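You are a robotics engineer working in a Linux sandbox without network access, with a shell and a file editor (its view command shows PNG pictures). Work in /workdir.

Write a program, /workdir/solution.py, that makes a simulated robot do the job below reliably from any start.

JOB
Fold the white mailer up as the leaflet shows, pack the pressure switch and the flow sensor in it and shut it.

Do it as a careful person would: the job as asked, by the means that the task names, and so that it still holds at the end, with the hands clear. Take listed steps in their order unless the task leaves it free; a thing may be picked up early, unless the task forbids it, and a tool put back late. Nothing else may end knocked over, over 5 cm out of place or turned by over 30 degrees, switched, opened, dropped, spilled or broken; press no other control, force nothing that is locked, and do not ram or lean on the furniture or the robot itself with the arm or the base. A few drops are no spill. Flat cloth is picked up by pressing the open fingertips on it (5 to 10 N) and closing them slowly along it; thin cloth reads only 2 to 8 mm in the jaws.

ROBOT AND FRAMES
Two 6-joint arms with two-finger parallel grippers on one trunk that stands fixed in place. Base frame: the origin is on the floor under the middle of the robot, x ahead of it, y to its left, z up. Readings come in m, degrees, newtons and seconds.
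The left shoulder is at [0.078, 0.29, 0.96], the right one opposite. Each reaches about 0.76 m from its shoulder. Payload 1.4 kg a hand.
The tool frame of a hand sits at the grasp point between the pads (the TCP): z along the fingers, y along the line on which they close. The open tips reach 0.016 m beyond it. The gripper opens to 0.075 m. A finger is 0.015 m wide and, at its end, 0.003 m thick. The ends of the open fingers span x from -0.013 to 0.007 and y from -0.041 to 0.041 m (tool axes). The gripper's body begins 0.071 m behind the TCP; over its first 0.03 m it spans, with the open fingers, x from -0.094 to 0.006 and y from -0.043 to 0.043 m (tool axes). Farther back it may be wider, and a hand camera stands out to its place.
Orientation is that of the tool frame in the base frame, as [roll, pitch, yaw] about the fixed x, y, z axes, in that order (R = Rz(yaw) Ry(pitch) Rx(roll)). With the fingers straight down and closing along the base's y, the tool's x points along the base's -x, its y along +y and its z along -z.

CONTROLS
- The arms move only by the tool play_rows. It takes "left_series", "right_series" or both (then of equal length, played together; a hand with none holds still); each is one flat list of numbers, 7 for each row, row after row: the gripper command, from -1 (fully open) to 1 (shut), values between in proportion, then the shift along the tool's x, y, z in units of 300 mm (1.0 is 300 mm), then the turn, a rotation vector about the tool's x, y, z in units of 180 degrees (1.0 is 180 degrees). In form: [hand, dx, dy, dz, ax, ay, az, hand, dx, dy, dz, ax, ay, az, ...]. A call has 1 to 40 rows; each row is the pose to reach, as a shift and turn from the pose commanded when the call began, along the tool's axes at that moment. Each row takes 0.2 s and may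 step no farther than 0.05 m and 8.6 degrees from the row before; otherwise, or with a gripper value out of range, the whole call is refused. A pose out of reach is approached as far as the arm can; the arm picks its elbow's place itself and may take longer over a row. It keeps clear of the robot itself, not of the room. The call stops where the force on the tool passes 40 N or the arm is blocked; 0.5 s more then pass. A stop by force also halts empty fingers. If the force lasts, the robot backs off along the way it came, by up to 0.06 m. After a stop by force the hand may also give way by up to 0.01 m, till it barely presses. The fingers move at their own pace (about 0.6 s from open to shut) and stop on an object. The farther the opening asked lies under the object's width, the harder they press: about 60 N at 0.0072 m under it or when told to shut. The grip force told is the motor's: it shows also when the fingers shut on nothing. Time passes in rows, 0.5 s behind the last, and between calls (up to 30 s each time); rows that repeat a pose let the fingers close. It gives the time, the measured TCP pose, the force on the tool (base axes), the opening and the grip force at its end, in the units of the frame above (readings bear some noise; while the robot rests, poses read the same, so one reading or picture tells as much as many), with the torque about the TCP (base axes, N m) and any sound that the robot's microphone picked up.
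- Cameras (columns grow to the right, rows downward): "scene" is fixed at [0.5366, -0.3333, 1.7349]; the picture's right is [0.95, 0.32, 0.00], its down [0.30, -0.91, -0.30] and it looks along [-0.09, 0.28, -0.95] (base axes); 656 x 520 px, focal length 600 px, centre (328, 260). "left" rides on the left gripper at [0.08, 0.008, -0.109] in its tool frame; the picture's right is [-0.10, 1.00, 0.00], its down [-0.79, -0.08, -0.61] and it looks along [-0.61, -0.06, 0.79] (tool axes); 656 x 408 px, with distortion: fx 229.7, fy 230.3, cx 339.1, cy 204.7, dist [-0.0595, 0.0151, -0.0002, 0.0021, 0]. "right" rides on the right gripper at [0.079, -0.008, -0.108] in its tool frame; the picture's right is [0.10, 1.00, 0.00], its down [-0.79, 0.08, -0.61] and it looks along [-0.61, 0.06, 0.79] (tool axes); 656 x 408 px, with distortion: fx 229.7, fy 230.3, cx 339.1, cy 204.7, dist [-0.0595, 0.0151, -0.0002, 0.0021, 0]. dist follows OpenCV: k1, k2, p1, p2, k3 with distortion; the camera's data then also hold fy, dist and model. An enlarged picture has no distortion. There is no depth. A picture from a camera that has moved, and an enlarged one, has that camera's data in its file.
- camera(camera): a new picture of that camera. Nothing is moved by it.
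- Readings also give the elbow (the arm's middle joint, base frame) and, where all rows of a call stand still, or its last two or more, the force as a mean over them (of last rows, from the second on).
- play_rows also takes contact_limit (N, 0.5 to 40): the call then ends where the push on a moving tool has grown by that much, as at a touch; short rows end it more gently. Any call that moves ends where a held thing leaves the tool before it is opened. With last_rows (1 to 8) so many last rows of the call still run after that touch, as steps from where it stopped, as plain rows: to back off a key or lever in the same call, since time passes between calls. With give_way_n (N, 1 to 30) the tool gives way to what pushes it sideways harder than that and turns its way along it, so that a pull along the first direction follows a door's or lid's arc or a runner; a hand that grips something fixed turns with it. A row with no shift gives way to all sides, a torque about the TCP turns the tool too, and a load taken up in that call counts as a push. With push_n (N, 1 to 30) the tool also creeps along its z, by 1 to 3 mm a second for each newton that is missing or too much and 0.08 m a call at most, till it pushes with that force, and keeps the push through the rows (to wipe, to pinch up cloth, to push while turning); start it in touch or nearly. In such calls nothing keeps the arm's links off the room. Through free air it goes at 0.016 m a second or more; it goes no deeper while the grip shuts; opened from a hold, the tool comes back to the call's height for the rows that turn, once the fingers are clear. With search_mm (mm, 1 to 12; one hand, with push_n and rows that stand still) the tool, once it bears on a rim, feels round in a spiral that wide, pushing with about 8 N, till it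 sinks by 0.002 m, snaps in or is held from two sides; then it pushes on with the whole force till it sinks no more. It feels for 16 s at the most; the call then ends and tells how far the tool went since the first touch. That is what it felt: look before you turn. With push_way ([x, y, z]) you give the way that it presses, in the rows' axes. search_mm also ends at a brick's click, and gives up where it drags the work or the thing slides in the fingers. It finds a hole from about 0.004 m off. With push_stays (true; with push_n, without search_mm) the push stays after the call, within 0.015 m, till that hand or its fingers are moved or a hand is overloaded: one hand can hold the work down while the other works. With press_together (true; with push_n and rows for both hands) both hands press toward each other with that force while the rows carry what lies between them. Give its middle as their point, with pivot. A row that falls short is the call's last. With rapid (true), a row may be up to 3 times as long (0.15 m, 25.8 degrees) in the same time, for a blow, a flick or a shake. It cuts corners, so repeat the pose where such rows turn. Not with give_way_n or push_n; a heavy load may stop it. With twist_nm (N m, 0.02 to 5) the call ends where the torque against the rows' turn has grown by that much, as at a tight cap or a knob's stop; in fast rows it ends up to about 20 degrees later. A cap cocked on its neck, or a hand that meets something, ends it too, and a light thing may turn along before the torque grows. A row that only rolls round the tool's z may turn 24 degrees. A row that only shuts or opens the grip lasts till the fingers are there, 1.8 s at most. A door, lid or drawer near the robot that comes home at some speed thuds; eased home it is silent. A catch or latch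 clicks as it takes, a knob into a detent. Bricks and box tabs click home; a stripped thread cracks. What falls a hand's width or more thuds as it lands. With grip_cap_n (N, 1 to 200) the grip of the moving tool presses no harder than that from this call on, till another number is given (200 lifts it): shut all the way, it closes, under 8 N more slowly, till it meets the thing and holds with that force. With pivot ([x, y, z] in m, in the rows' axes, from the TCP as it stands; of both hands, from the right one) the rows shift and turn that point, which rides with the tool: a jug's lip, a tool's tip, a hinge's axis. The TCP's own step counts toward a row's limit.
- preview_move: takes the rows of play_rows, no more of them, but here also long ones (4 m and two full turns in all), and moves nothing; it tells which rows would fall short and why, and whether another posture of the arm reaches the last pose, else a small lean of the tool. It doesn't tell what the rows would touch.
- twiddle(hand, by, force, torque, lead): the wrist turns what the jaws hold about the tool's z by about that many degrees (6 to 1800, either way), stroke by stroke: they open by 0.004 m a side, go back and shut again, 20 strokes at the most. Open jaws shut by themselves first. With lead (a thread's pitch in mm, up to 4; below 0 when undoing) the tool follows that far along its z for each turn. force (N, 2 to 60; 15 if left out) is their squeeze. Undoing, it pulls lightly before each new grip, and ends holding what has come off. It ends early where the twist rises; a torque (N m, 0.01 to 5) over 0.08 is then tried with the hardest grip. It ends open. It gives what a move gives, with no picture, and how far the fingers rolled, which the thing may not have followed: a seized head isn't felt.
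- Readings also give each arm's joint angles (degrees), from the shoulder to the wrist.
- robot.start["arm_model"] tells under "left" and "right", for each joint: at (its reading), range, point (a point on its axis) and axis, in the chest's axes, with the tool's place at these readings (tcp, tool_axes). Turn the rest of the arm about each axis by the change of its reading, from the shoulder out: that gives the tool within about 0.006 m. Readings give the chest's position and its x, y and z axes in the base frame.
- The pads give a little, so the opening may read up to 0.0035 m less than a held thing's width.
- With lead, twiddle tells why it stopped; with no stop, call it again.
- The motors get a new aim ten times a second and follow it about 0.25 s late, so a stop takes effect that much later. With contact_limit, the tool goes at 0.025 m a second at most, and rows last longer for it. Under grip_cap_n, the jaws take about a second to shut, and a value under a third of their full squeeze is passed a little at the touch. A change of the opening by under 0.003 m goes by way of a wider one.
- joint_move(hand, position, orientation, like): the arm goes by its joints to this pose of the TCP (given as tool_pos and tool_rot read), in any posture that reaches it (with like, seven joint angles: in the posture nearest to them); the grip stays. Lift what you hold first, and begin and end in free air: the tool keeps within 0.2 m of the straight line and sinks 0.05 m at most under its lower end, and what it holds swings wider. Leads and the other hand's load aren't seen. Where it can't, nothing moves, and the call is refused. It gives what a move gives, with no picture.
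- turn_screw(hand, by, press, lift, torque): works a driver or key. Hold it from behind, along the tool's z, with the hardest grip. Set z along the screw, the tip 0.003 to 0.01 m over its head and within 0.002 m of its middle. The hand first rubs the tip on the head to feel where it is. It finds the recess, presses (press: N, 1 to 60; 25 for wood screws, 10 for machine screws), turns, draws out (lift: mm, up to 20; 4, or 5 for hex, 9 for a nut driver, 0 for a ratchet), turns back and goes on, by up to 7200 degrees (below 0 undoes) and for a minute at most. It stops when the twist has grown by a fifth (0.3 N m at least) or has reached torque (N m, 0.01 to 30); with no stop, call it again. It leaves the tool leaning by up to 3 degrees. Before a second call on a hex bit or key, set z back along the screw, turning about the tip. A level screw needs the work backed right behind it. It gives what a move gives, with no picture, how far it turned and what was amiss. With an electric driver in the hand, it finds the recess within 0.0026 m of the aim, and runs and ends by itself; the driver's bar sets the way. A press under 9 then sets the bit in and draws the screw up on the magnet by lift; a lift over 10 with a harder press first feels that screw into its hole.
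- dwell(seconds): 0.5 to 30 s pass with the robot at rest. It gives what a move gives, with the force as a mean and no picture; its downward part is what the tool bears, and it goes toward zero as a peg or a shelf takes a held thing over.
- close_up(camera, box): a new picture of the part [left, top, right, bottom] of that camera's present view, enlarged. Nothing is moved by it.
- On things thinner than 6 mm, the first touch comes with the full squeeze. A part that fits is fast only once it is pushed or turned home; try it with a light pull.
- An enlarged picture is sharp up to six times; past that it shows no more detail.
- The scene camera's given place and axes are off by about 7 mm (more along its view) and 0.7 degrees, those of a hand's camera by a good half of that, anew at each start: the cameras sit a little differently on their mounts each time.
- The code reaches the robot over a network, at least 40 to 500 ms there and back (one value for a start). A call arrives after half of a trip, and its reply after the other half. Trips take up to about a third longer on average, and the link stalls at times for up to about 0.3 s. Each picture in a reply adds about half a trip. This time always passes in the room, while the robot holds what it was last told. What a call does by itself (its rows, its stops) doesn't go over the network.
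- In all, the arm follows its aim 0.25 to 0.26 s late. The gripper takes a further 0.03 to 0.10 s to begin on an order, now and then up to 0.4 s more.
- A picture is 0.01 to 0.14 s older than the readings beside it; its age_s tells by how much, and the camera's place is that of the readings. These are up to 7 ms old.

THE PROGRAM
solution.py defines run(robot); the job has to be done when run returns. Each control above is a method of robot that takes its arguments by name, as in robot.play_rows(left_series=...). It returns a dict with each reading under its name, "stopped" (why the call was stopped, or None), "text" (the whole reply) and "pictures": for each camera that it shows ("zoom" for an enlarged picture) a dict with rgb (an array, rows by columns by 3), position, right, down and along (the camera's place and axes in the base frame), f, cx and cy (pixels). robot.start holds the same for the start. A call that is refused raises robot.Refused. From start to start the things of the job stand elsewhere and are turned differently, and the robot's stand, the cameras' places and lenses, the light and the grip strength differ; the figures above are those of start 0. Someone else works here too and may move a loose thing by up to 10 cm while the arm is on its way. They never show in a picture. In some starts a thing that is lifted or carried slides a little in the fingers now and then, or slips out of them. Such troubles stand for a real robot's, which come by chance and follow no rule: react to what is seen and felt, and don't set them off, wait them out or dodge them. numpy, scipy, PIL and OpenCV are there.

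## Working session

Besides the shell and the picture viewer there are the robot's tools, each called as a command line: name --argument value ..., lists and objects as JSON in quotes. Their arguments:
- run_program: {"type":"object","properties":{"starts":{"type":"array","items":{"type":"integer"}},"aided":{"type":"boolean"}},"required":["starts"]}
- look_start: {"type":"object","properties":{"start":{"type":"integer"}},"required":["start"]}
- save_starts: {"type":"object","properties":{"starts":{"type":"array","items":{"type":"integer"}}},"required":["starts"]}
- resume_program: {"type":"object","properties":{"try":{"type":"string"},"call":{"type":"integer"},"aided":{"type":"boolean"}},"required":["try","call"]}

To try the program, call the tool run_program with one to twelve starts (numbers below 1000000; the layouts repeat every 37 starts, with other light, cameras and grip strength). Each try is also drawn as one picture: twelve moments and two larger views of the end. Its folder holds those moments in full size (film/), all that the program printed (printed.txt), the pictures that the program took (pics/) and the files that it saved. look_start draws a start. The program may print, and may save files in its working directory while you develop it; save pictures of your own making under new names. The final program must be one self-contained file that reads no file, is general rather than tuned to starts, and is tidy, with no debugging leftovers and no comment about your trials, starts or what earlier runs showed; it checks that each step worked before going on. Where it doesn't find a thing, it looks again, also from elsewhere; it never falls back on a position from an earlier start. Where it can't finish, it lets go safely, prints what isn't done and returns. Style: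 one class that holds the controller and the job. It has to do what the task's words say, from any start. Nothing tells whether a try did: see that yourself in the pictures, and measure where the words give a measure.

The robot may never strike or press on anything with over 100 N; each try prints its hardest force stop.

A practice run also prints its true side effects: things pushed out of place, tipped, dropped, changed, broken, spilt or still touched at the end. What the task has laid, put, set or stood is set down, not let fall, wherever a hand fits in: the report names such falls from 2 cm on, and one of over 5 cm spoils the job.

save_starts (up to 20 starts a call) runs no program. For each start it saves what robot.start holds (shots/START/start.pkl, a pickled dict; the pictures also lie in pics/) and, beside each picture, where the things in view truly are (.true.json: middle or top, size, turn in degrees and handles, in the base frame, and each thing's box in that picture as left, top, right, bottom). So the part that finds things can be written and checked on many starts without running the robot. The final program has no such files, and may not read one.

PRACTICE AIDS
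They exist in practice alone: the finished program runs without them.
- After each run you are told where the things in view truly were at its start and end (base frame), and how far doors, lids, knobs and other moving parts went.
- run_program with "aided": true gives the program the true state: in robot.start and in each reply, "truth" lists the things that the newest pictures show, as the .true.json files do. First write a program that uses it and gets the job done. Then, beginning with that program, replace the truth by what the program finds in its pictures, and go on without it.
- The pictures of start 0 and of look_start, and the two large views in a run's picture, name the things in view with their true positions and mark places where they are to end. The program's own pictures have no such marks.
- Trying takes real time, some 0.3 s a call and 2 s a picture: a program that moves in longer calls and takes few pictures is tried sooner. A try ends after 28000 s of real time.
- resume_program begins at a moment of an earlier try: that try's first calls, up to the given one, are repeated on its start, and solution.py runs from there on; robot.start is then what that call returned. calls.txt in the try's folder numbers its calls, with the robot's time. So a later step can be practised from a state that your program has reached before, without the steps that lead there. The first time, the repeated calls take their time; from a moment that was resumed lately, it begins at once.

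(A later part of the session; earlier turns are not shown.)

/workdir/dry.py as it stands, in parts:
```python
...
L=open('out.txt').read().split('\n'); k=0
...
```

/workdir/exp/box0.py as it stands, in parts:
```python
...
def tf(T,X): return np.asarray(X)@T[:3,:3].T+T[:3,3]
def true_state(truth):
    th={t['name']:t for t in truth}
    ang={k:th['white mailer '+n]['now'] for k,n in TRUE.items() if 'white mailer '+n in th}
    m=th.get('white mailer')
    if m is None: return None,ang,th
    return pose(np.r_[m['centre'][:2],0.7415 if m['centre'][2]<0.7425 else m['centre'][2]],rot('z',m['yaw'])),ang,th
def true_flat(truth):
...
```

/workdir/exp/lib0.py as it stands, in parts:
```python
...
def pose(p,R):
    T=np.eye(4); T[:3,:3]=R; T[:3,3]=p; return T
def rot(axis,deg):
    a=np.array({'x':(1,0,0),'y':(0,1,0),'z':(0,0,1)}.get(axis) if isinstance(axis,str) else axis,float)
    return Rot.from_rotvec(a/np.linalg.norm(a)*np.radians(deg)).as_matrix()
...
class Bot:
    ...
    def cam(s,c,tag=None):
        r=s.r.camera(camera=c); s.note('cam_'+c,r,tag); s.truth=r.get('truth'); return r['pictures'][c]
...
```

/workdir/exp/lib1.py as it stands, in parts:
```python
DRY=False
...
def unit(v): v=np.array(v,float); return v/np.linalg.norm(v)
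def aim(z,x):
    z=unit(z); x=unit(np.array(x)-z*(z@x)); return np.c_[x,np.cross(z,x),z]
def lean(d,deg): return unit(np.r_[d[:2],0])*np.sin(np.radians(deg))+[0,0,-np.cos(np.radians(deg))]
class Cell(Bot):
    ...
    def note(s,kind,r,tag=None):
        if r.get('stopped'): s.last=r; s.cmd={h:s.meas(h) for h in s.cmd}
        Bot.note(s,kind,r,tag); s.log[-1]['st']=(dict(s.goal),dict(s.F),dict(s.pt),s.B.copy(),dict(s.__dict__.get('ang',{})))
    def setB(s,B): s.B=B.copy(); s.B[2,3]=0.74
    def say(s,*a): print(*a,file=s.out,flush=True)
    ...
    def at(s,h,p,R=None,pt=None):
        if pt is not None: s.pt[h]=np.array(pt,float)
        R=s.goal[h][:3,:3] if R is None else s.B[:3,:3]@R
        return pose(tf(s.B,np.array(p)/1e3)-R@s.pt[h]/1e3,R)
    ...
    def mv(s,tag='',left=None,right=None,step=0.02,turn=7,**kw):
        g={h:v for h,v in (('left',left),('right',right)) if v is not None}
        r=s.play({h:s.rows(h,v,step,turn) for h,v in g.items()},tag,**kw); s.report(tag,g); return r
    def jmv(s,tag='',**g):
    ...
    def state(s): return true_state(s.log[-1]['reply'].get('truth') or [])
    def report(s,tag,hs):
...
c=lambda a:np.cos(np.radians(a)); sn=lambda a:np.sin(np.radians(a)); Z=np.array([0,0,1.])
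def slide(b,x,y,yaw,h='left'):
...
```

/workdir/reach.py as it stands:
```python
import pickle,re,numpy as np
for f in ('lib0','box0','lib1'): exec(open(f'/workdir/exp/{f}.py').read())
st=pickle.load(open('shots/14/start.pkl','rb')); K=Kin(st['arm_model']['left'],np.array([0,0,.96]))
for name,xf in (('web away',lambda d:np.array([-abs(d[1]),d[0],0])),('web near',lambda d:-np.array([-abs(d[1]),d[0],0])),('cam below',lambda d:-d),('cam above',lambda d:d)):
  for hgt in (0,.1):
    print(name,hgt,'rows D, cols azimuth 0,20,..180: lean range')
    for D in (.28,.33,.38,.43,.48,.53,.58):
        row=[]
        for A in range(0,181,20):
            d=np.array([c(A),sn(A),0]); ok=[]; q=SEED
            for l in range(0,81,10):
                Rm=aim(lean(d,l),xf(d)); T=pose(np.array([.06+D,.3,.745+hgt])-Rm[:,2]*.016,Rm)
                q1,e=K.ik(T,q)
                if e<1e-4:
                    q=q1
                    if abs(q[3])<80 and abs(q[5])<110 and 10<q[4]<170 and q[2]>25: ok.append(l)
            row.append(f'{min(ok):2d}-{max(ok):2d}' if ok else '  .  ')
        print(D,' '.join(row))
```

```bash
cd /workdir && cat exp/lib1.py && cat exp/vis0.py && cat mk.py dry.py show.sh && cat exp/e10.py
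```

```text
DRY=False
STIFF=np.array([330,330,330,15,16,11.])
def dT(x): return pose(x[:3],Rot.from_rotvec(x[3:6]).as_matrix())
CAL_SIGMA=np.r_[.3,.3,.3,3,3,3,[3]*3,[.3]*3,[15]*3]
def true_fk(K,p,q):
    T,pt,a=K.chain(q); c=tf(T,[-0.044,0,-0.095]); g=np.zeros(6)
    for j,ms in ((3,((0.47,pt[4]),(0.4,pt[5]),(0.7,c))),(4,((0.4,pt[5]),(0.7,c)))):
        r=sum(m*(x-pt[j]) for m,x in ms); g[j]=-9.81*(r[1]*a[j][0]-r[0]*a[j][1])
    R=rot('y',-1.2)
    return pose(pt[0]-R@pt[0]+p[12:15]*1e-3,R)@K.fk(q+p[:6]+[0,1.2,0,0,0,0]+g*[0,0,0,.48,1.25,0])
def true_ik(K,p,G,q):
    N=G
    for _ in range(4):
        q,e=K.ik(N,q); T=true_fk(K,p,q); F=K.fk(q)
        if np.abs(T-G).max()<3e-5: break
        N=pose(F[:3,3]+G[:3,3]-T[:3,3],G[:3,:3]@T[:3,:3].T@F[:3,:3])
    return q,e
def unit(v): v=np.array(v,float); return v/np.linalg.norm(v)
def aim(z,x):
    z=unit(z); x=unit(np.array(x)-z*(z@x)); return np.c_[x,np.cross(z,x),z]
def lean(d,deg): return unit(np.r_[d[:2],0])*np.sin(np.radians(deg))+[0,0,-np.cos(np.radians(deg))]
class Cell(Bot):
    """poses in true coordinates; points in box mm, height above the table"""
    def __init__(s,robot,model,cal,B,state=None):
        Bot.__init__(s,robot); s.kin={h:Kin(model[h],np.array([0,0,.96])) for h in s.cmd}; s.cal=cal; s.setB(B); s.out=open('out.txt','w')
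        s.pt={h:np.array([0,0,16.]) for h in s.cmd}
        s.F={h:np.zeros(3) for h in s.cmd}
        s.goal={h:true_fk(s.kin[h],cal[h],s.kin[h].ik(s.cmd[h],s.q(h))[0]) for h in s.cmd}
        if state: s.cmd,s.grip,s.n,(s.goal,s.F,s.pt,s.B,s.ang)=state
    def note(s,kind,r,tag=None):
        if r.get('stopped'): s.last=r; s.cmd={h:s.meas(h) for h in s.cmd}
        Bot.note(s,kind,r,tag); s.log[-1]['st']=(dict(s.goal),dict(s.F),dict(s.pt),s.B.copy(),dict(s.__dict__.get('ang',{})))
    def setB(s,B): s.B=B.copy(); s.B[2,3]=0.74
    def say(s,*a): print(*a,file=s.out,flush=True)
    def true(s,h): return true_fk(s.kin[h],s.cal[h],s.kin[h].ik(s.meas(h),s.q(h))[0])
    def at(s,h,p,R=None,pt=None):
        if pt is not None: s.pt[h]=np.array(pt,float)
        R=s.goal[h][:3,:3] if R is None else s.B[:3,:3]@R
        return pose(tf(s.B,np.array(p)/1e3)-R@s.pt[h]/1e3,R)
    def tip(s,h,T=None): return tf(inv(s.B)@(s.true(h) if T is None else T),s.pt[h]/1e3)*1e3
    def rows(s,h,goals,step=0.02,turn=7):
        out=[]; A=s.goal[h]; g=s.grip[h]; K=s.kin[h]; q=s.q(h)
        for G in goals if isinstance(goals,list) else [goals]:
            F0=s.F[h]
            if isinstance(G,tuple):
                for x in G[1:]:
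                    if np.isscalar(x): g=x/1e3
                    else: s.F[h]=s.B[:3,:3]@np.array(x,float)
                G=G[0]
            n=int(max(1,np.ceil(np.linalg.norm(s.F[h]-F0)/4),np.ceil(np.linalg.norm(G[:3,3]-A[:3,3])/step),np.ceil(np.degrees(np.linalg.norm(rv(A[:3,:3].T@G[:3,:3])))/turn)))
            P=pose(s.pt[h]/1e3,np.eye(3))
            for i in range(n):
                q,e=true_ik(K,s.cal[h],blend(A@P,G@P,(i+1)/n)@inv(P),q)
                T,pt,ax=K.chain(q); F=F0+(s.F[h]-F0)*(i+1)/n
                out.append((K.fk(q+np.degrees(np.cross(ax,tf(T,s.pt[h]/1e3)-pt)@F/STIFF)),g))
                if e>1e-3:
                    s.say('UNREACH',h,q,e*1e3)
                    if not DRY: raise SystemExit
            A=G
        s.goal[h]=A; A=s.cmd[h]; fine=[]
        for T,g in out:
            n=int(max(1,np.ceil(np.linalg.norm(T[:3,3]-A[:3,3])/.048),np.ceil(np.degrees(np.linalg.norm(rv(A[:3,:3].T@T[:3,:3])))/8.4)))
            fine+=[(blend(A,T,(i+1)/n),g) for i in range(n)]; A=T
        return fine
    def force(s,h):
        K=s.kin[h]; q=K.ik(s.meas(h),s.q(h))[0]; qc=K.ik(s.cmd[h],q)[0]; T,pt,ax=K.chain(q); w=np.array([1,1,1,10,10,10.])
        return s.B[:3,:3].T@np.linalg.lstsq(np.cross(ax,tf(T,s.pt[h]/1e3)-pt)*w[:,None],np.radians(qc-q)*STIFF*w,rcond=None)[0]
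    def mv(s,tag='',left=None,right=None,step=0.02,turn=7,**kw):
        g={h:v for h,v in (('left',left),('right',right)) if v is not None}
        r=s.play({h:s.rows(h,v,step,turn) for h,v in g.items()},tag,**kw); s.report(tag,g); return r
    def jmv(s,tag='',**g):
        rows={}
        for h,G in g.items():
            G,gr=G if isinstance(G,tuple) else (G,None)
            if isinstance(G,str): q=np.array(PARK[h],float); G=true_fk(s.kin[h],s.cal[h],q)
            else:
                q,e=min((true_ik(s.kin[h],s.cal[h],G,SEED[:5]+[k]) for k in (0,-90,90)),key=lambda r:r[1])
                if e>1e-3: s.say('UNREACH',h,q,e*1e3); raise SystemExit
            rows[h]=jpath(s,h,q,None if gr is None else gr/1e3); s.goal[h]=G; s.F[h]=np.zeros(3)
        s.play(rows,tag); s.report(tag,g)
    def state(s): return true_state(s.log[-1]['reply'].get('truth') or [])
    def report(s,tag,hs):
        r=s.last; B,ang,th=s.state(); t=f'{s.n} {tag}:'
        for h in hs: t+=f" {h[0].upper()} c{s.tip(h,s.goal[h]).round().astype(int)} t{s.tip(h)} F{s.force(h)} o{r[h+'_opening']*1e3:.0f}"
        if B is not None:
            m=th['white mailer']; d=(tf(inv(s.B),m['centre'])*1e3).round().astype(int); key=(tuple(d),m['yaw'],m['tilt'])
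            if key!=getattr(s,'key',None): t+=f" box{d} {m['yaw']:.0f} {m['tilt']}"
            s.key=key
        old=s.__dict__.setdefault('ang',{})
        t+=' |'+''.join(f' {k}={v:.0f}' for k,v in sorted(ang.items()) if abs(v-old.get(k,0))>=1); old.update({k:v for k,v in ang.items() if abs(v-old.get(k,0))>=1})
        for k in r:
            if 'reach' in k or 'sound' in k or 'heard' in k: t+=f' {k}:{r[k]}'
        if r['stopped']: t+=' STOP'
        import re; s.say(re.sub(r'\[ +','[',re.sub(' +',' ',t)))
        if r['stopped'] or 'reach' in t: raise SystemExit
    def snap(s,sc,p=(0,30,30),r=0.2):
        X=tf(s.B,np.array(p)/1e3); c=project(sc,X); w=r*sc['f']/((X-sc['position'])@sc['along'])
        s.zoom('scene',[max(0,c[0]-w),max(0,c[1]-w*.79),min(656,c[0]+w),min(520,c[1]+w*.79)]); s.report('snap',[])

def seg(a,b,r,n): return [np.r_[np.array(a)+(np.array(b)-a)*t,r] for t in np.linspace(0,1,n)]
TOOL={'tip':seg([0,0,10],[0,0,-20],8,3),'web':seg([-15,0,-20],[-75,0,-62],14,5)+seg([-15,0,-50],[-40,0,-50],22,2),
 'body':sum((seg([x,-33,-79],[x,33,-79],10,5) for x in (-86,-65,-44,-24,-4)),[]),'motor':seg([-44,0,-110],[-44,0,-170],30,4),'cam':seg([-20,0,-126],[70,0,-126],7,6)+[[86,0,-122,18]]}
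def balls(K,q):
    T,pt,ax=K.chain(q); out=[];nm=[]
    for k,v in TOOL.items():
        v=np.array(v,float)/1e3; out+=list(np.c_[tf(T,v[:,:3]),v[:,3]]); nm+=[k]*len(v)
    c=pt[4]+ax[4]*((pt[5]-pt[4])@ax[4]); d=unit(pt[4]-c)
    for k,v in (('m5',seg(c+d*.03,c+d*.075,.03,3)),('l4',seg(c+d*.05,pt[3],.03,3)),('m4',seg(pt[3]-ax[3]*.015,pt[3]+ax[3]*.015,.035,2)),('fore',seg(pt[3],pt[2],.035,8)),('upper',seg(pt[1]*.5+pt[2]*.5,pt[2],.04,4))): out+=v; nm+=[k]*len(v)
    return np.array(out),nm
c=lambda a:np.cos(np.radians(a)); sn=lambda a:np.sin(np.radians(a)); Z=np.array([0,0,1.])
def slide(b,x,y,yaw,h='left'):
    b.jmv('park',right='P')
    for _ in range(4):
        a=(yaw-np.degrees(np.arctan2(b.B[1,0],b.B[0,0]))+180)%360-180; d=(np.array([x,y,.74])-b.B[:3,3])*1e3
        if abs(a)<5 and np.linalg.norm(d)<12: return
        B0=b.B; b.setB(pose(B0[:3,3],np.eye(3)))
        P=lambda t,w,z:b.at(h,d*t+[0,0,z],rot('z',-30+a*(w-.5))@DOWN,pt=(0,0,16))
        b.jmv('over',**{h:(P(0,0,50),75)})
        b.mv('down',**{h:[P(0,0,6),(P(0,0,3.5),[0,0,-8])]})
        b.mv('drag',**{h:[P(t,0,3.5) for t in np.linspace(0,1.05,9)[1:]]})
        b.mv('turn',**{h:[P(1.05,t,3.5) for t in np.linspace(0,1.05,9)[1:]]})
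        b.mv('up',**{h:[(P(1,1,4),[0,0,0]),P(1,1,60)]})
        b.cam('scene'); b.setB(true_flat(b.truth) if not DRY else pose(B0[:3,3]+d/1e3,rot('z',a)@B0[:3,:3]))
    raise SystemExit
from scipy.ndimage import map_coordinates
def cam_pose(c): 
    return pose(c['position'],Rot.from_matrix(np.array([c['right'],c['down'],c['along']]).T).as_matrix())
def pix(c,X):
    z=np.maximum(X[...,2],1e-3); x=X[...,0]/z; y=X[...,1]/z
    if 'dist' in c:
        k1,k2,p1,p2,k3=c['dist']; r=np.minimum(x*x+y*y,6); g=1+r*(k1+r*(k2+r*k3))
        x,y=x*g+2*p1*x*y+p2*(r+2*x*x),y*g+p1*(r+2*y*y)+2*p2*x*y
    return np.stack([x*c['f']+c['cx']-.5,y*c.get('fy',c['f'])+c['cy']-.5],-1)
def flat_outline(step=0.003):
    P=[];N=[]
    polys=[(p[3][:,:2]*1e3).astype('f4') for p in PANELS.values()]
    for k,(p,h,a,o) in PANELS.items():
        for A,Bq in zip(o,np.roll(o,-1,0)):
            L=np.linalg.norm(Bq-A); d=(Bq-A)/L; n=np.array([d[1],-d[0],0]); m=max(1,int(round(L/step)))
            for i in range(m):
                x=A+d*L*(i+.5)/m
                if any(cv2.pointPolygonTest(g,tuple(float(v) for v in (x+n*e)[:2]*1e3),False)>0 for g in polys for e in (0.0005,0.005)): continue
                if abs(x[0])>0.196 and abs(x[1])<0.011: continue
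                P.append(x+[0,0,THICK/2]); N.append(n)
    return np.array(P),np.array(N)
FLAT=flat_outline()
def dT(x): return pose(x[:3],Rot.from_rotvec(x[3:6]).as_matrix())
def fit_flat(c,M,ranges=(28,20,14,9,6,4,3,3)):
    g=cv2.cvtColor(c['rgb'],cv2.COLOR_RGB2GRAY).astype('f4'); H,W=g.shape
    dark=cv2.dilate(cv2.morphologyEx((g<0.42*np.percentile(g,85)).astype('u1'),cv2.MORPH_OPEN,np.ones((7,7))),np.ones((9,9)))
    lg=np.log(cv2.GaussianBlur(g,(0,0),0.8)+20)
    P,N=FLAT; Tn=np.cross(N,[0,0,1])
    for R in ranges:
        X=tf(M,P); p=pix(c,X); t=pix(c,tf(M,P+Tn*1e-4))-p; n=np.c_[t[:,1],-t[:,0]]; n/=np.linalg.norm(n,axis=1)[:,None]+1e-12
        n*=np.sign(((pix(c,tf(M,P+N*1e-4))-p)*n).sum(1))[:,None]
        s=np.arange(-R-1,R+1.01,0.5); S=p[:,None]+s[:,None]*n[:,None]
        v=map_coordinates(lg,[S[...,1],S[...,0]],order=1,cval=np.nan); bad=map_coordinates(dark,[S[...,1],S[...,0]],order=0,cval=1)
        d=np.nan_to_num(v[:,:-2]-v[:,2:])*(1-bad[:,1:-1]); sc=np.minimum(d,0.05)+0.05*d; sc=sc*np.exp(-0.5*(s[1:-1]/R)**2)
        pk=(d[:,1:-1]>=d[:,:-2])&(d[:,1:-1]>d[:,2:])&(d[:,:-2]>0)&(d[:,2:]>0)
        j=np.argmax(sc[:,1:-1]*pk,1)+1; i=np.arange(len(P)); a,b_,e=d[i,j-1],d[i,j],d[i,j+1]
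        ok=(b_>0.015)&pk[i,j-1]&(X[:,2]>0.02)
        off=s[j+1]+0.25*(a-e)/np.minimum(a-2*b_+e,-1e-9); tg=(p+off[:,None]*n)[ok]; nn=n[ok]
        res=lambda M:((pix(c,tf(M,P[ok]))-tg)*nn).sum(1)
        for it in range(5):
            r=res(M); J=np.stack([(res(dT(np.eye(6)[k]*1e-5)@M)-r)/1e-5 for k in range(6)],1)
            w=1/(1+(r/(R/6))**2)**2/(R/6)**2
            A=J.T@(J*w[:,None])
            M=dT(-np.linalg.solve(A+np.diag([1e6]*3+[1e3]*3)*(1 if R>10 else 0.01),J.T@(w*r)))@M
    r=res(M); vis=(X[:,2]>0.02)&(bad.max(1)==0)
    fit_flat.corr=(P[ok][np.abs(r)<1],tg[np.abs(r)<1],nn[np.abs(r)<1])
    return M,A,(np.abs(r)<1).sum(),vis.sum(),np.sqrt(np.mean(r[np.abs(r)<1]**2))
"""mk.py experiment start [run call]: assemble solution.py for an experiment"""
import sys,pickle,base64
d=pickle.load(open('/workdir/v/cals.pkl','rb'))[int(sys.argv[2])]; d['state']=None
if len(sys.argv)>3:
    l=[l for l in pickle.load(open(sys.argv[3]+'/log.pkl','rb')) if l['n']==int(sys.argv[4])][-1]; d['state']=(l['cmd'],l['grip'],l['n'],l['st'])
src=''.join(open(f'/workdir/exp/{f}.py').read() for f in ('lib0','box0','lib1'))
src+=f"import base64\nD=pickle.loads(base64.b64decode({base64.b64encode(pickle.dumps(d))!r}))\nSC=D['sc']\n"
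src+=open(f'/workdir/exp/{sys.argv[1]}.py').read()
src+='''
def run(robot):
    b=Cell(robot,D['model'],D['cal'],D['B'],D['state'])
    try: job(b,lambda *a,**k:b.at('left',*a,**k),lambda *a,**k:b.at('right',*a,**k))
    except SystemExit: pass
    finally: b.save()
'''
open('/workdir/solution.py','w').write(src)
"""kinematic dry run of solution.py: no physics"""
import sys,pickle,numpy as np,importlib.util,os
from scipy.spatial.transform import Rotation as Rot
sp=importlib.util.spec_from_file_location('s','/workdir/solution.py'); S=importlib.util.module_from_spec(sp); sp.loader.exec_module(S)
class Fake:
    def __init__(s):
        s.start=pickle.load(open(f'/workdir/shots/{sys.argv[1]}/start.pkl','rb')); s.st={k:v for k,v in s.start.items() if k!='pictures'}; s.st['stopped']=None; s.t=0
        s.K={h:S.Kin(s.start['arm_model'][h],np.array([0,0,.96])) for h in('left','right')}
        s.cmd={h:S.pose(s.st[h+'_tool_pos'],Rot.from_euler('xyz',s.st[h+'_tool_rot'],degrees=True).as_matrix()) for h in s.K}
        if S.D['state']:
            for h in s.K:
                q=min((s.K[h].ik(S.D['state'][0][h],S.SEED[:5]+[k]) for k in(0,-90,90)),key=lambda r:r[1])[0]; s.st[h+'_joint angles']=list(np.insert(q,2,0)); s.set(h,S.D['state'][0][h])
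            s.start=dict(s.st)
    def set(s,h,T):
        s.cmd[h]=T; q,e=s.K[h].ik(T,np.array(s.st[h+'_joint angles'])[[0,1,3,4,5,6]])
        s.st[h+'_joint angles']=list(np.insert(q,2,0)); s.st[h+'_tool_pos']=T[:3,3]; s.st[h+'_tool_rot']=Rot.from_matrix(T[:3,:3]).as_euler('xyz',degrees=True)
    def play_rows(s,**k):
        A=dict(s.cmd); W={}; Rw={h:np.reshape(k[h+'_series'],(-1,7)) for h in s.K if h+'_series' in k}; rows=list(Rw.values())[0]
        def w(key,v,lim,txt=''):
            if v<lim and v<W.get(key,(1e9,))[0]: W[key]=(round(v),txt)
        for i in range(len(rows)):
            for h in Rw: r=Rw[h][i]; s.set(h,A[h]@S.pose(r[1:4]*.3,Rot.from_rotvec(r[4:]*np.pi).as_matrix()))
            Q={h:np.array(s.st[h+'_joint angles'])[[0,1,3,4,5,6]] for h in s.K}; B={h:S.balls(s.K[h],Q[h]) for h in Q}; nm=B['left'][1]
            for h in Rw:
                X=B[h][0]*1e3; d=np.hypot(np.maximum(0,X[:,0]-160),np.maximum(0,np.maximum(X[:,2]-856,785-X[:,2])))-X[:,3]; w(h[0]+'beam',d.min(),35,nm[d.argmin()])
                d=X[10:,2]-X[10:,3]-740; w(h[0]+'table',d.min(),8,nm[10+d.argmin()])
                m=np.minimum(Q[h]-s.K[h].range[:,0],s.K[h].range[:,1]-Q[h])-[0,0,15,0,0,0]; w(h[0]+'joint',m.min(),8,str(m.argmin()+1))
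            X,Y=B['left'][0],B['right'][0]; d=(np.linalg.norm(X[:,None,:3]-Y[None,:,:3],axis=2)-X[:,None,3]-Y[None,:,3])*1e3; i,j=np.unravel_index(d.argmin(),d.shape); w('arms',d.min(),40,nm[i]+'-'+nm[j])
        if W: print(sys._getframe(1).f_locals['s'].n+1,sys._getframe(1).f_locals['tag'],W)
        s.t+=len(rows)*.2+.8; return dict(s.st)
    def camera(s,camera): return dict(s.st,pictures=s.start.get('pictures') or {camera:None})
    def close_up(s,**k): return dict(s.st,pictures={'zoom':None})
    def dwell(s,**k): return dict(s.st)
os.makedirs('/tmp/dry',exist_ok=True); os.chdir('/tmp/dry'); f=Fake(); S.DRY=True; S.run(f)
L=open('out.txt').read().split('\n'); k=0
for i,l in enumerate(L):
    if 'UNREACH' in l and 'UNREACH' not in L[i+1]: print(l,'->',L[i+1][:30])
print('time',round(f.t),'calls',len([l for l in L if l[:1].isdigit()]))
#!/bin/bash
R=${3:-$(ls -dt /workdir/runs/* | head -1)}; date; echo $R; cat $R/out.txt; cd /workdir; P=$(ls $R/pics/*.png 2>/dev/null| grep -v /000_); [ -n "$P" ] && python3 mont.py ${1:-3} ${2:-0.8} $P; true
def job(b,L,R):
    slide(b,.395,.08,-28)
    OR=lambda l:aim(lean([0,1],l),[-1,0,0]); OL=lambda l:aim(lean([1,0],l),[0,-1,0])
    def pick(h,name,E,d,r,O,g,N,top=38):
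        E=np.array(E,float); d=np.array(d,float); sg=-np.sign(O[:,1]@d); H=lambda *a,**k:b.at(h,*a,**k)
        b.say('---',name,g,N)
        b.mv('down',**{h:[(H(E-7*d+12*Z,O,pt=(0,sg*g/2,16)),g,[0,0,0]),H(E-7*d+5*Z),H(E-6*d+1.5*Z)]})
        b.mv('in',**{h:[(H(E+Z),N*d*.5-2*Z),(H(E+d+Z),N*d-3*Z)]},step=.002)
        for A in ((2,8),range(14,top+1,6)):
            b.mv('arc',**{h:[(H(E+d*(r-(r-2)*c(a))+Z*(1+r*sn(a))),N*(d*c(a)-Z*sn(a))) for a in A]},step=.003)
            if b.ang.get(name,0)<2 and name=='front': break
        ok=b.ang.get(name,0)>10
        b.mv('off',**{h:[(H(E+d*(r-(r+10)*c(top))+Z*(r+10)*sn(top)),[0,0,0]),H(E-10*d+12*Z)]})
        return ok
    b.jmv('over',left=(L([-30,25,50],OL(30)),0),right=(R([35,-115,50],OR(50)),0)); b.cam('right')
    b.mv('hold',left=[L([-30,25,6]),(L([-30,25,3.5]),[0,0,-18])])
    for l,g,N in ((50,3.5,4),(57,3.5,6),(45,6,6),(57,0,6)):
        if pick('right','front',[40,-106.6,0],[0,1,0],55,OR(l),g,N): break
    b.mv('up',left=[(L([-30,25,50]),[0,0,0])],right=R([40,-115,60],OR(50),pt=(0,0,16)))
    b.jmv('over',left=L([-125,167,50],OL(50)),right=R([50,120,50],OR(40))); b.cam('left')
    b.mv('hold',right=[R([50,120,6]),(R([50,120,3.5]),[0,0,-15])])
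    for l,g,N in ((50,3.5,4),(57,3.5,6),(45,6,6)):
        if pick('left','wing_l',[-117.3,165,0],[1,0,0],45,OL(l),g,N,50): break
    b.cam('scene')
```

View /workdir/start0/pics/000_scene.png

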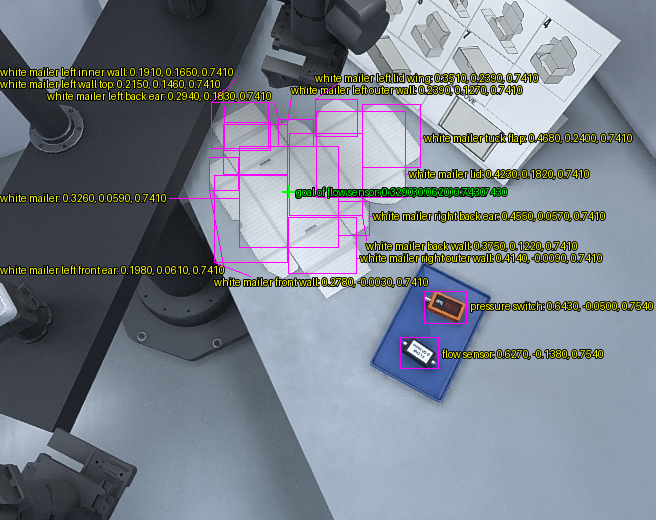

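View /workdir/v/lay.png

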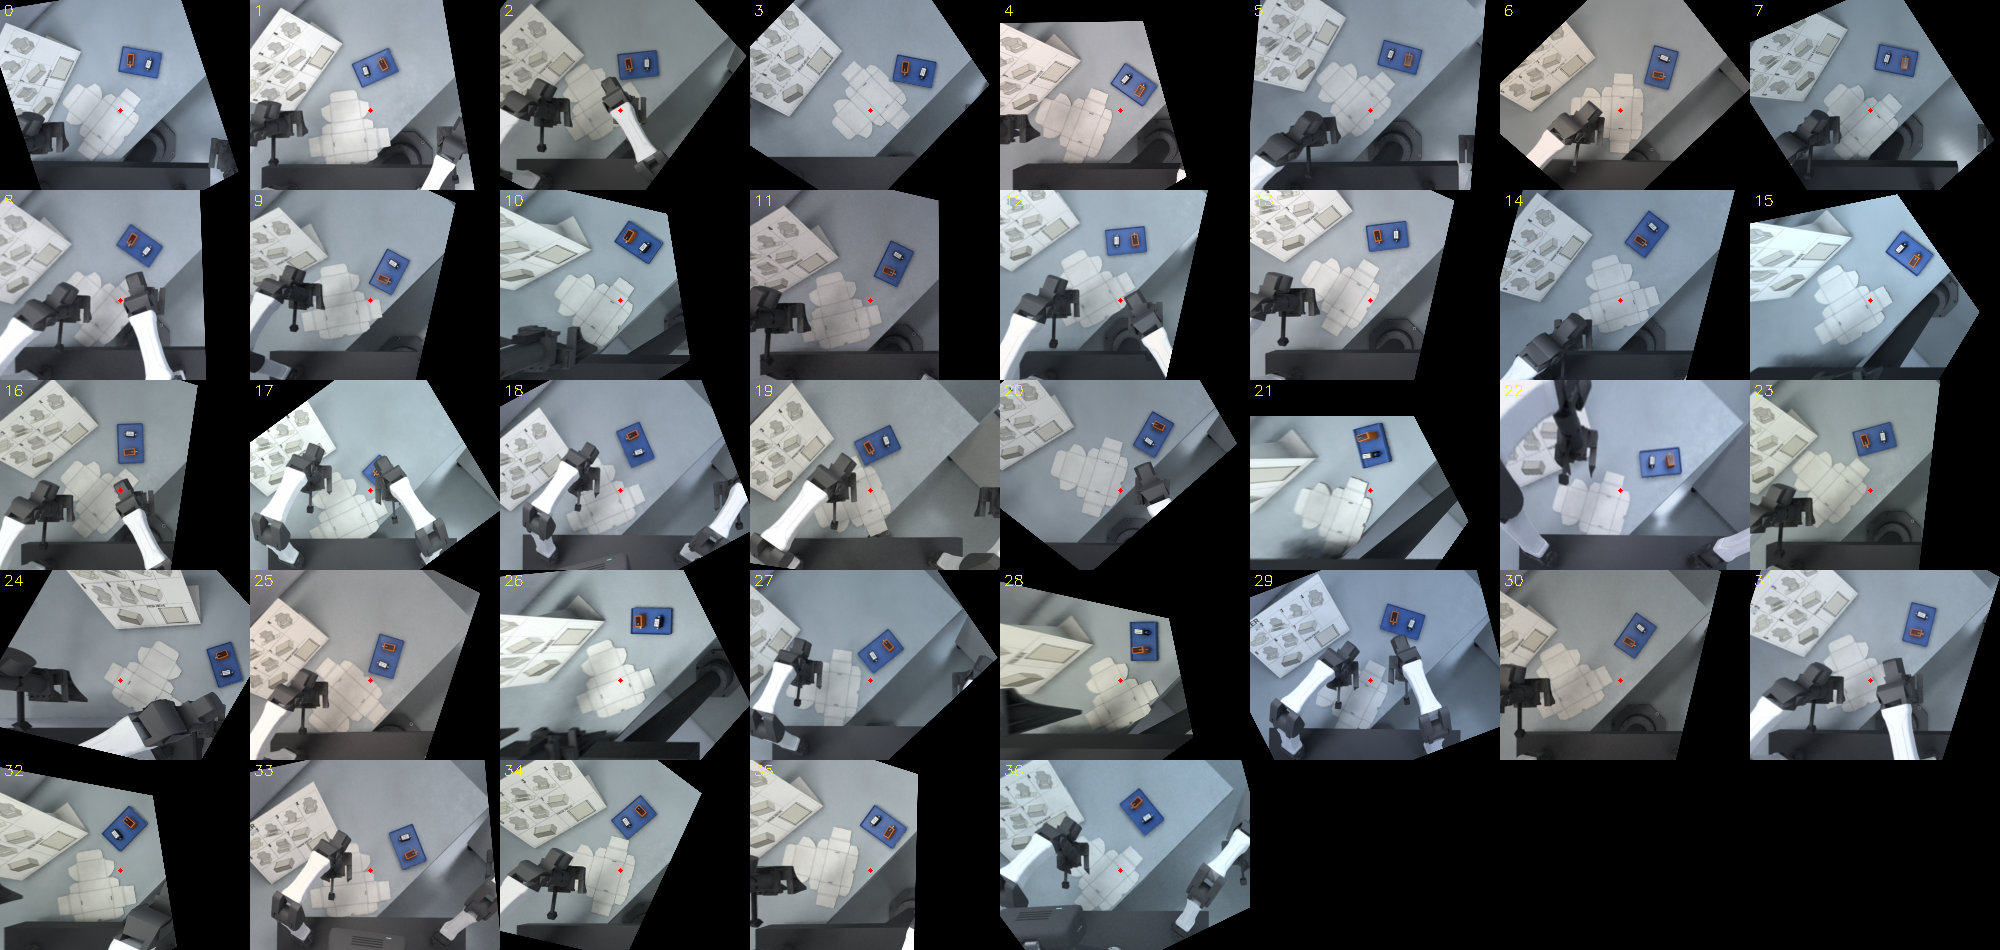

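```bash
cd /workdir && ls v && cat runs/025_start14/out.txt && python3 reach.py | head -60 && cat exp/e9.py exp/e8.py exp/e7.py
```

```text
a.png
b.png
cal.pkl
cals.pkl
clr.pkl
lay.png
m0.png
m1.png
m2.png
m3.png
1 park: R c[328 -230 187] t[328.3 -230.2 187.8] F[0.1 0.3 -2. ] o75 box[0 0 1] -73 0 |
2 over: L c[0 0 50] t[0.7 2.7 52.4] F[-0.7 0. -2.6] o75 |
3 down: L c[0 0 3] t[1.3 0.4 4.1] F[-0.5 0. -8.7] o75 |
4 drag: L c[31 82 3] t[34.5 69.7 4. ] F[0.2 2.9 -10.2] o74 box[29 64 1] -76 0 |
5 turn: L c[31 82 3] t[55.5 71.2 4.9] F[-4.5 1. -10.4] o75 box[26 74 1] -75 0 |
6 up: L c[30 78 60] t[29.9 80.1 58. ] F[-0. -0.4 3.1] o75 box[19 77 2] -75 0 |
8 over: L c[0 0 50] t[0.2 1.5 50.1] F[0.1 -0.3 0. ] o75 box[0 0 2] -75 0 |
9 down: L c[0 0 3] t[0.7 0.5 3.9] F[-0. -0.1 -8.7] o75 box[0 0 1] -75 0 |
10 drag: L c[11 1 3] t[4.7 3.2 4.2] F[1.2 -0.2 -8.6] o75 box[2 1 1] -75 0 |
11 turn: L c[11 1 3] t[29.1 -5.4 4.3] F[-3.4 0.1 -10.1] o75 box[2 1 1] -74 0 |
12 up: L c[11 1 60] t[11.5 1.9 57.9] F[0. -0.4 3.1] o75 box[-1 4 1] -74 0 |
14 over: L c[0 0 50] t[-0.4 1.1 49.9] F[0.1 -0.4 0.2] o75 box[0 0 1] -74 0 |
15 down: L c[0 0 3] t[0.1 -0.8 3.7] F[-0.1 0.3 -8.3] o75 |
16 drag: L c[13 -3 3] t[2.9 1.1 3.9] F[1.5 -0.6 -7.5] o75 |
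17 turn: L c[13 -3 3] t[27.7 -9.1 4.3] F[-3.1 0.4 -9.7] o75 |
18 up: L c[12 -3 60] t[12.7 -1.6 57.6] F[-0. -0.3 3.7] o75 box[-1 1 1] -74 0 |
20 over: L c[0 0 50] t[-0.2 0.5 50.3] F[0. -0.4 -0.6] o75 box[0 0 1] -74 0 |
21 down: L c[0 0 3] t[0.7 -0.4 4. ] F[-0.1 0. -8.9] o75 |
22 drag: L c[14 -5 3] t[3.6 0.8 4.2] F[1.7 -1.1 -8. ] o75 |
23 turn: L c[14 -5 3] t[28.2 -9.5 3.9] F[-2.9 -0.1 -9.4] o75 box[1 0 1] -74 0 |
24 up: L c[13 -4 60] t[13.6 -3.1 57.5] F[0.2 -0.2 3.8] o75 box[-1 2 2] -74 0 |
web away 0 rows D, cols azimuth 0,20,..180: lean range
0.28  0-40  0-50  0-80  0-80  0-70  0-60  0-50  0-40  0-40  0-40
0.33  0-50  0-60  0-70  0-80  0-70  0-50  0-40  0-30  0-30  0-30
0.38  0-50  0-60  0-70  0-80  0-70  0-50  0-30  0-20  0-20  0-20
0.43  0-60  0-60  0-80  0-80  0-60  0-30  0-20  0-10  0-10  0-10
0.48  0-60  0-70  0-80  0-80  0-50  0-10  0- 0  0- 0  0- 0  0-10
0.53  0-70 10-70 10-80 20-80   .     .     .     .     .    0- 0
0.58 20-70 20-80 30-80 70-80   .     .     .     .     .     .  
web away 0.1 rows D, cols azimuth 0,20,..180: lean range
0.28  0-50  0-70  0-80  0-80  0-70  0-50  0-40  0-30  0-20  0-20
0.33  0-60  0-70  0-80  0-80  0-70  0-40  0-30  0-20  0-20  0-20
0.38  0-60  0-70  0-80  0-80  0-60  0-30  0-20  0-10  0-10  0-10
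0.43  0-70  0-70  0-80  0-80  0-60  0-20  0-10  0- 0  0- 0  0-10
0.48  0-70  0-80 10-80 10-80   .     .     .     .    0- 0  0- 0
0.53 10-80 10-80 20-80 30-80   .     .     .     .     .     .  
0.58 20-80 20-80 30-80 70-80   .     .     .     .     .     .  
web near 0 rows D, cols azimuth 0,20,..180: lean range
0.28  0-40  0-40   .     .   80-80 70-70   .   40-40  0-40  0-40
0.33  0-50  0-50   .     .     .     .     .   40-40  0-30  0-30
0.38  0-50  0-50   .     .     .     .     .     .    0-20  0-20
0.43  0-60  0-60   .     .     .     .     .     .    0-20  0-10
0.48  0-60  0-60   .     .     .     .     .     .    0-10  0-10
0.53  0-70  0-70   .     .     .     .     .     .    0- 0  0- 0
0.58 20-70 10-70 80-80   .     .     .     .     .     .     .  
web near 0.1 rows D, cols azimuth 0,20,..180: lean range
0.28  0-50  0-40   .     .     .     .     .     .    0-30  0-20
0.33  0-60  0-60   .     .     .     .     .     .    0-20  0-20
0.38  0-60  0-60   .     .     .     .     .     .    0-10  0-10
0.43  0-70  0-70   .     .     .     .     .     .    0-10  0-10
0.48  0-70  0-70 80-80   .     .     .     .     .    0- 0  0- 0
0.53 10-80 10-80 80-80   .     .     .     .     .     .     .  
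0.58 20-80 20-80 80-80   .     .     .     .     .     .     .  
cam below 0 rows D, cols azimuth 0,20,..180: lean range
0.28  0-50  0-50  0-70  0-70  0-50  0-20   .     .     .     .  
0.33  0-50  0-60  0-70  0-80  0-50  0-20   .     .     .     .  
0.38  0-60  0-60  0-70  0-80  0-50  0-20   .     .     .     .  
0.43  0-60  0-60  0-70  0-80  0-60  0-30   .     .     .     .  
0.48  0-70  0-70  0-80  0-80  0-60  0-30   .     .     .     .  
0.53 10-70 10-70 10-80 10-80 10-50  0-10   .     .     .     .  
0.58 30-80 30-80 30-80 40-80   .     .     .     .     .     .  
cam below 0.1 rows D, cols azimuth 0,20,..180: lean range
0.28  0-50  0-60  0-80  0-70  0-50  0-20   .     .     .     .  
0.33  0-70  0-70  0-80  0-80  0-50  0-20   .     .     .     .  
0.38  0-70  0-70  0-80  0-80  0-50  0-20   .     .     .     .  
0.43  0-70  0-70  0-80  0-80  0-60  0-30   .     .     .     .  
0.48 10-80 10-80 10-80  0-80  0-60  0-20   .     .     .     .  
0.53 20-80 20-80 20-80 20-80   .     .     .     .     .     .  
0.58 30-80 30-80 30-80 50-80   .     .     .     .     .     .  
cam above 0 rows D, cols azimuth 0,20,..180: lean range
0.28   .     .     .   10-80  0-80  0-60  0-50  0-40  0-30  0-30
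0.33   .     .     .   10-80  0-70  0-60  0-40  0-30  0-30  0-20
0.38   .     .     .   10-80  0-70  0-50  0-30  0-20  0-20  0-20
0.43   .     .     .   20-70  0-70  0-40  0-20  0-10  0-10  0-10
0.48   .     .     .   20-60  0-60  0-20  0-10  0- 0  0- 0  0- 0
0.53   .     .     .   30-50  0-40   .     .     .     .     .  
0.58   .     .     .   40-40   .     .     .     .     .     .  
cam above 0.1 rows D, cols azimuth 0,20,..180: lean range
0.28   .     .     .   10-80  0-70  0-50  0-40  0-30  0-20  0-20
0.33   .     .     .   10-80  0-70  0-50  0-30  0-20  0-20  0-10
0.38   .     .     .   10-80  0-70  0-40  0-20  0-10  0-10  0-10
def job(b,L,R):
    rng=np.random.default_rng(0); out=[]; p0=np.zeros(15)
    def sample(h,pos,maxlean=75):
        while True:
            a=rng.uniform(0,2*np.pi); z=lean([np.cos(a),np.sin(a)],rng.uniform(0,maxlean)); Rm=aim(z,rng.normal(size=3))
            T=pose(pos(),Rm); q,e=min((b.kin[h].ik(T,SEED[:5]+[k]) for k in (0,)),key=lambda r:r[1])
            if e<1e-4 and abs(q[5])<100 and abs(q[3])<80: return T,q
    def preview(h,q,T,d,n=32):
        K=b.kin[h]; q0=b.q(h); Ts=[K.fk(q0+(q-q0)*i/8) for i in range(1,9)]+[pose(T[:3,3]+np.array(d)*i,T[:3,:3]) for i in range(1,n+1)]
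        ser=[]
        for G in Ts:
            Dm=inv(b.cmd[h])@G; ser+=[1.]+list(Dm[:3,3]/.3)+list(rv(Dm[:3,:3])/np.pi)
        try: r=b.r.preview_move(**{h+'_series':[float(x) for x in ser]})
        except b.r.Refused as e: r={'text':'refused '+str(e)}
        out.append(dict(h=h,Ts=Ts,q=q,other=b.q('left' if h=='right' else 'right'),text=r['text']))
    b.jmv('park',left='P',right='P')
    for h,sy in (('right',-1),('left',1)):
        b.play({h:jpath(b,h,[-sy*25,25,85,50,90,0],0)})
        for i in range(150):
            T,q=sample(h,lambda:[.47,rng.uniform(-.15,.25),rng.uniform(.75,.86)]); preview(h,q,T,[-.01,0,0])
        b.jmv('park',**{h:'P'})
    b.play({'right':jpath(b,'right',[-10,25,85,50,90,0],0)})
    for k in range(25):
        T,q=sample('left',lambda:[rng.uniform(.33,.42),rng.uniform(.0,.08),.86],55)
        b.play({'left':jpath(b,'left',q,0)})
        for i in range(16):
            T,q=sample('right',lambda:[rng.uniform(.35,.48),-.22,rng.uniform(.82,.92)],65); preview('right',q,T,[0,.01,0])
    pickle.dump(out,open('prev.pkl','wb'))
    for o in out[:3]+out[-2:]: b.say(o['text'][:700])
def job(b,L,R):
    c=lambda a:np.cos(np.radians(a)); s=lambda a:np.sin(np.radians(a))
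    O=lambda l:aim(lean([-1,0],l),[0,-1,0])
    P=lambda a,r,h=80.3,v=-20,o=3.5,l=None,z=2.5:R([h+r*c(a)+o*s(a),v,z+r*s(a)-o*c(a)],None if l is None else O(l))
    def fold(a,t=0,F=0):
        b.mv('fold',right=[P(x,45,l=min(50,160-x)) for x in list(range(60,a,15))+[a]]+[(P(a,45,l=160-a),[-F*.5,0,-F])],step=.02)
        if t: b.note('dwell',b.r.dwell(seconds=t)); b.report('dwell',[])
        b.mv('rel',right=[(P(x,45,l=min(50,160-x)),[0,0,0]) for x in range(a,45,-15)],step=.03)
    fold(135,20); fold(143,20); fold(143); fold(143); fold(148,10,20); fold(148,20,20)
    b.mv('over',right=[R([130,-20,130],O(10)),R([50,-20,130]),R([50,-20,75],O(0))],step=.04)
    b.mv('back',right=[P(x,80,o=-12,l=0) for x in range(90,9,-15)],step=.02)
    b.note('dwell',b.r.dwell(seconds=5)); b.report('dwell',[])
    b.mv('rel',right=[P(x,80,o=-12,l=0) for x in range(30,91,15)]+[R([30,-20,90]),R([30,-20,130])],step=.03)
    b.snap(SC)
def job(b,L,R):
    c=lambda a:np.cos(np.radians(a)); s=lambda a:np.sin(np.radians(a)); Z=np.array([0,0,1.])
    def pick(name,E,d,r,l,g,N,x):
        E=np.array(E,float); d=np.array(d,float); O=aim(lean(d,l),x); sg=-np.sign(O[:,1]@d)
        b.say('---',name,l,g,N)
        b.mv('down',right=[(R(E-5*d+12*Z,O,pt=(0,sg*g/2,16)),g,[0,0,0]),R(E-4*d+5*Z),R(E-4*d+1.5*Z)])
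        b.mv('in',right=[(R(E+Z),N*d*.5-2*Z),(R(E+d+Z),N*d-3*Z)],step=.002)
        for A in ((2,8),(14,20,26,32,38)):
            b.mv('arc',right=[(R(E+d*(r-(r-1)*c(a))+Z*(1+r*s(a))),N*(d*c(a)-Z*s(a))) for a in A],step=.003)
            if b.ang.get(name,0)<3: break
        ok=b.ang.get(name,0)>10
        b.mv('off',right=[(R(E-8*d+25*Z),[0,0,0])])
        return ok
    b.mv('hold',left=[(L([5,0,12]),[0,0,0]),L([-20,10,12]),L([-20,10,6]),(L([-20,10,3.5]),[0,0,-20])])
    for l,g,N in ((10,30,2.5),(25,0,2.5),(25,10,2.5),(10,30,5)):
        if pick('front',[45,-106.6,0],[0,1,0],55,l,g,N,[1,0,0]): break
    b.mv('up',right=R([60,-110,70])); b.jmv('side',right=R([140,-72,50],aim(lean([-1,0],50),[0,-1,0]),pt=(0,0,16))); b.cam('right')
    V=[(50,0,4),(50,3,4),(30,10,3),(10,35,3),(60,0,4),(50,0,2)]
    for name,E in (('fear_r',[126.8,-72,0]),('bear_r',[126.8,72,0])):
        while V:
            l,g,N=V.pop(0)
            if pick(name,E,[-1,0,0],47,l,g,N,[0,-1,0]): break
        b.mv('up',right=R([150,0,60])); b.cam('right')
```

```bash
cd /workdir && python3 - <<'E'
s=open('exp/lib1.py').read()
s=s[:s.index('def slide(')]+'''def slide(b,x,y,yaw,pts={'left':(-115,0),'right':(115,0)},ln=8,back=0):
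    for _ in range(3):
        a=(yaw-np.degrees(np.arctan2(b.B[1,0],b.B[0,0]))+180)%360-180; d=b.B[:3,:3].T@(np.array([x,y,.74])-b.B[:3,3])*1e3
        if abs(a)<4 and np.linalg.norm(d)<12: return
        B0=b.B; sg={'left':1,'right':-1}
        def P(h,t,z,F=0):
            p=lambda t:d*t+rot('z',a*t)@np.r_[pts[h],z]
            G=b.at(h,p(t),rot('z',a*t)@aim(lean([sg[h],0],ln),[sg[h]*back,-1,0]),pt=(0,0,16))
            return (G,0,-F*Z+0.3*F*unit(p(t+.01)-p(t))*(0<t<1))
        b.jmv('over',**{h:P(h,0,50)[:2] for h in pts})
        b.mv('down',**{h:[P(h,0,6),P(h,0,3.5,6)] for h in pts})
        b.mv('drag',**{h:[P(h,t,3.5,6) for t in np.r_[np.linspace(0,.999,13)[1:],.999,1]] for h in pts})
        b.mv('up',**{h:[P(h,1,4),P(h,1,70)] for h in pts})
        b.cam('scene'); b.setB(true_state(b.truth)[0] if not DRY else pose(tf(B0,d/1e3),rot('z',a)@B0[:3,:3]))
    raise SystemExit
def dwell(b,t): b.note('dwell',b.r.dwell(seconds=t)); b.report('dwell',[])
def pick(b,h,name,E,d,r,O,g,N,top=26):
    E=np.array(E,float); d=np.array(d,float); sg=-np.sign(O[:,1]@d); H=lambda *a,**k:b.at(h,*a,**k)
    b.say('---',name,g,N)
    b.mv('down',**{h:[(H(E-7*d+12*Z,O,pt=(0,sg*g/2,16)),g,[0,0,0]),H(E-7*d+5*Z),H(E-6*d+1.5*Z)]})
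    b.mv('in',**{h:[(H(E+Z),N*d*.5-2*Z),(H(E+d+Z),N*d-3*Z)]},step=.002)
    for A in ((2,8),range(14,top+1,6)):
        b.mv('arc',**{h:[(H(E+d*(r-(r-2)*c(a))+Z*(1+r*sn(a))),N*(d*c(a)-Z*sn(a))) for a in A]},step=.003)
    ok=DRY or b.ang.get(name,0)>8
    if not ok: b.mv('off',**{h:[(H(E+d*(r-(r+10)*c(top))+Z*(r+10)*sn(top)),[0,0,0]),H(E-10*d+12*Z)]})
    return ok
def fix(b):
    if not DRY: b.setB(b.state()[0])
'''
open('exp/lib1.py','w').write(s)
E
cat > exp/e11.py <<'E'
def job(b,L,R):
    slide(b,.395,.08,-40)
    b.setB(true_flat(b.truth)) if not DRY else 0
    OR=lambda l:aim(lean([0,1],l),[-1,0,0]); OL=lambda l:aim(lean([1,0],l),[0,-1,0])
    b.jmv('over',left=(L([-50,30,50],OL(35)),0),right=(R([35,-115,50],OR(50)),0)); b.cam('right')
    b.mv('hold',left=[L([-50,30,6]),(L([-50,30,3.5]),[0,0,-18])])
    for l,g,N in ((50,3.5,4),(57,3.5,6),(45,6,6),(57,0,6)):
        if pick(b,'right','front',[40,-106.6,0],[0,1,0],55,OR(l),g,N): break
    b.cam('right')
E
python3 mk.py e11 14 && python3 dry.py 14
```

```text
6 over {'rjoint': (8, '3')}
9 down {'rbeam': (35, 'cam')}
UNREACH right [ 35.3  91.3   2.   85.6  82.  -13.7] 32.11139928660547 -> 3 drag: L c[-163 -10 3] t[-167
UNREACH right [ 35.2  72.1  27.   76.5  82.  -13.7] 28.01711134540677 -> 4 up: L c[-163 -10 70] t[-162.
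time 24 calls 10
```

```bash
cd /workdir && sed -i "s/slide(b,.395,.08,-40)/slide(b,.395,.08,-36,{'left':(-115,0),'right':(100,-78)})/" exp/e11.py && python3 mk.py e11 14 && python3 dry.py 14
```

```text
time 23 calls 10
```

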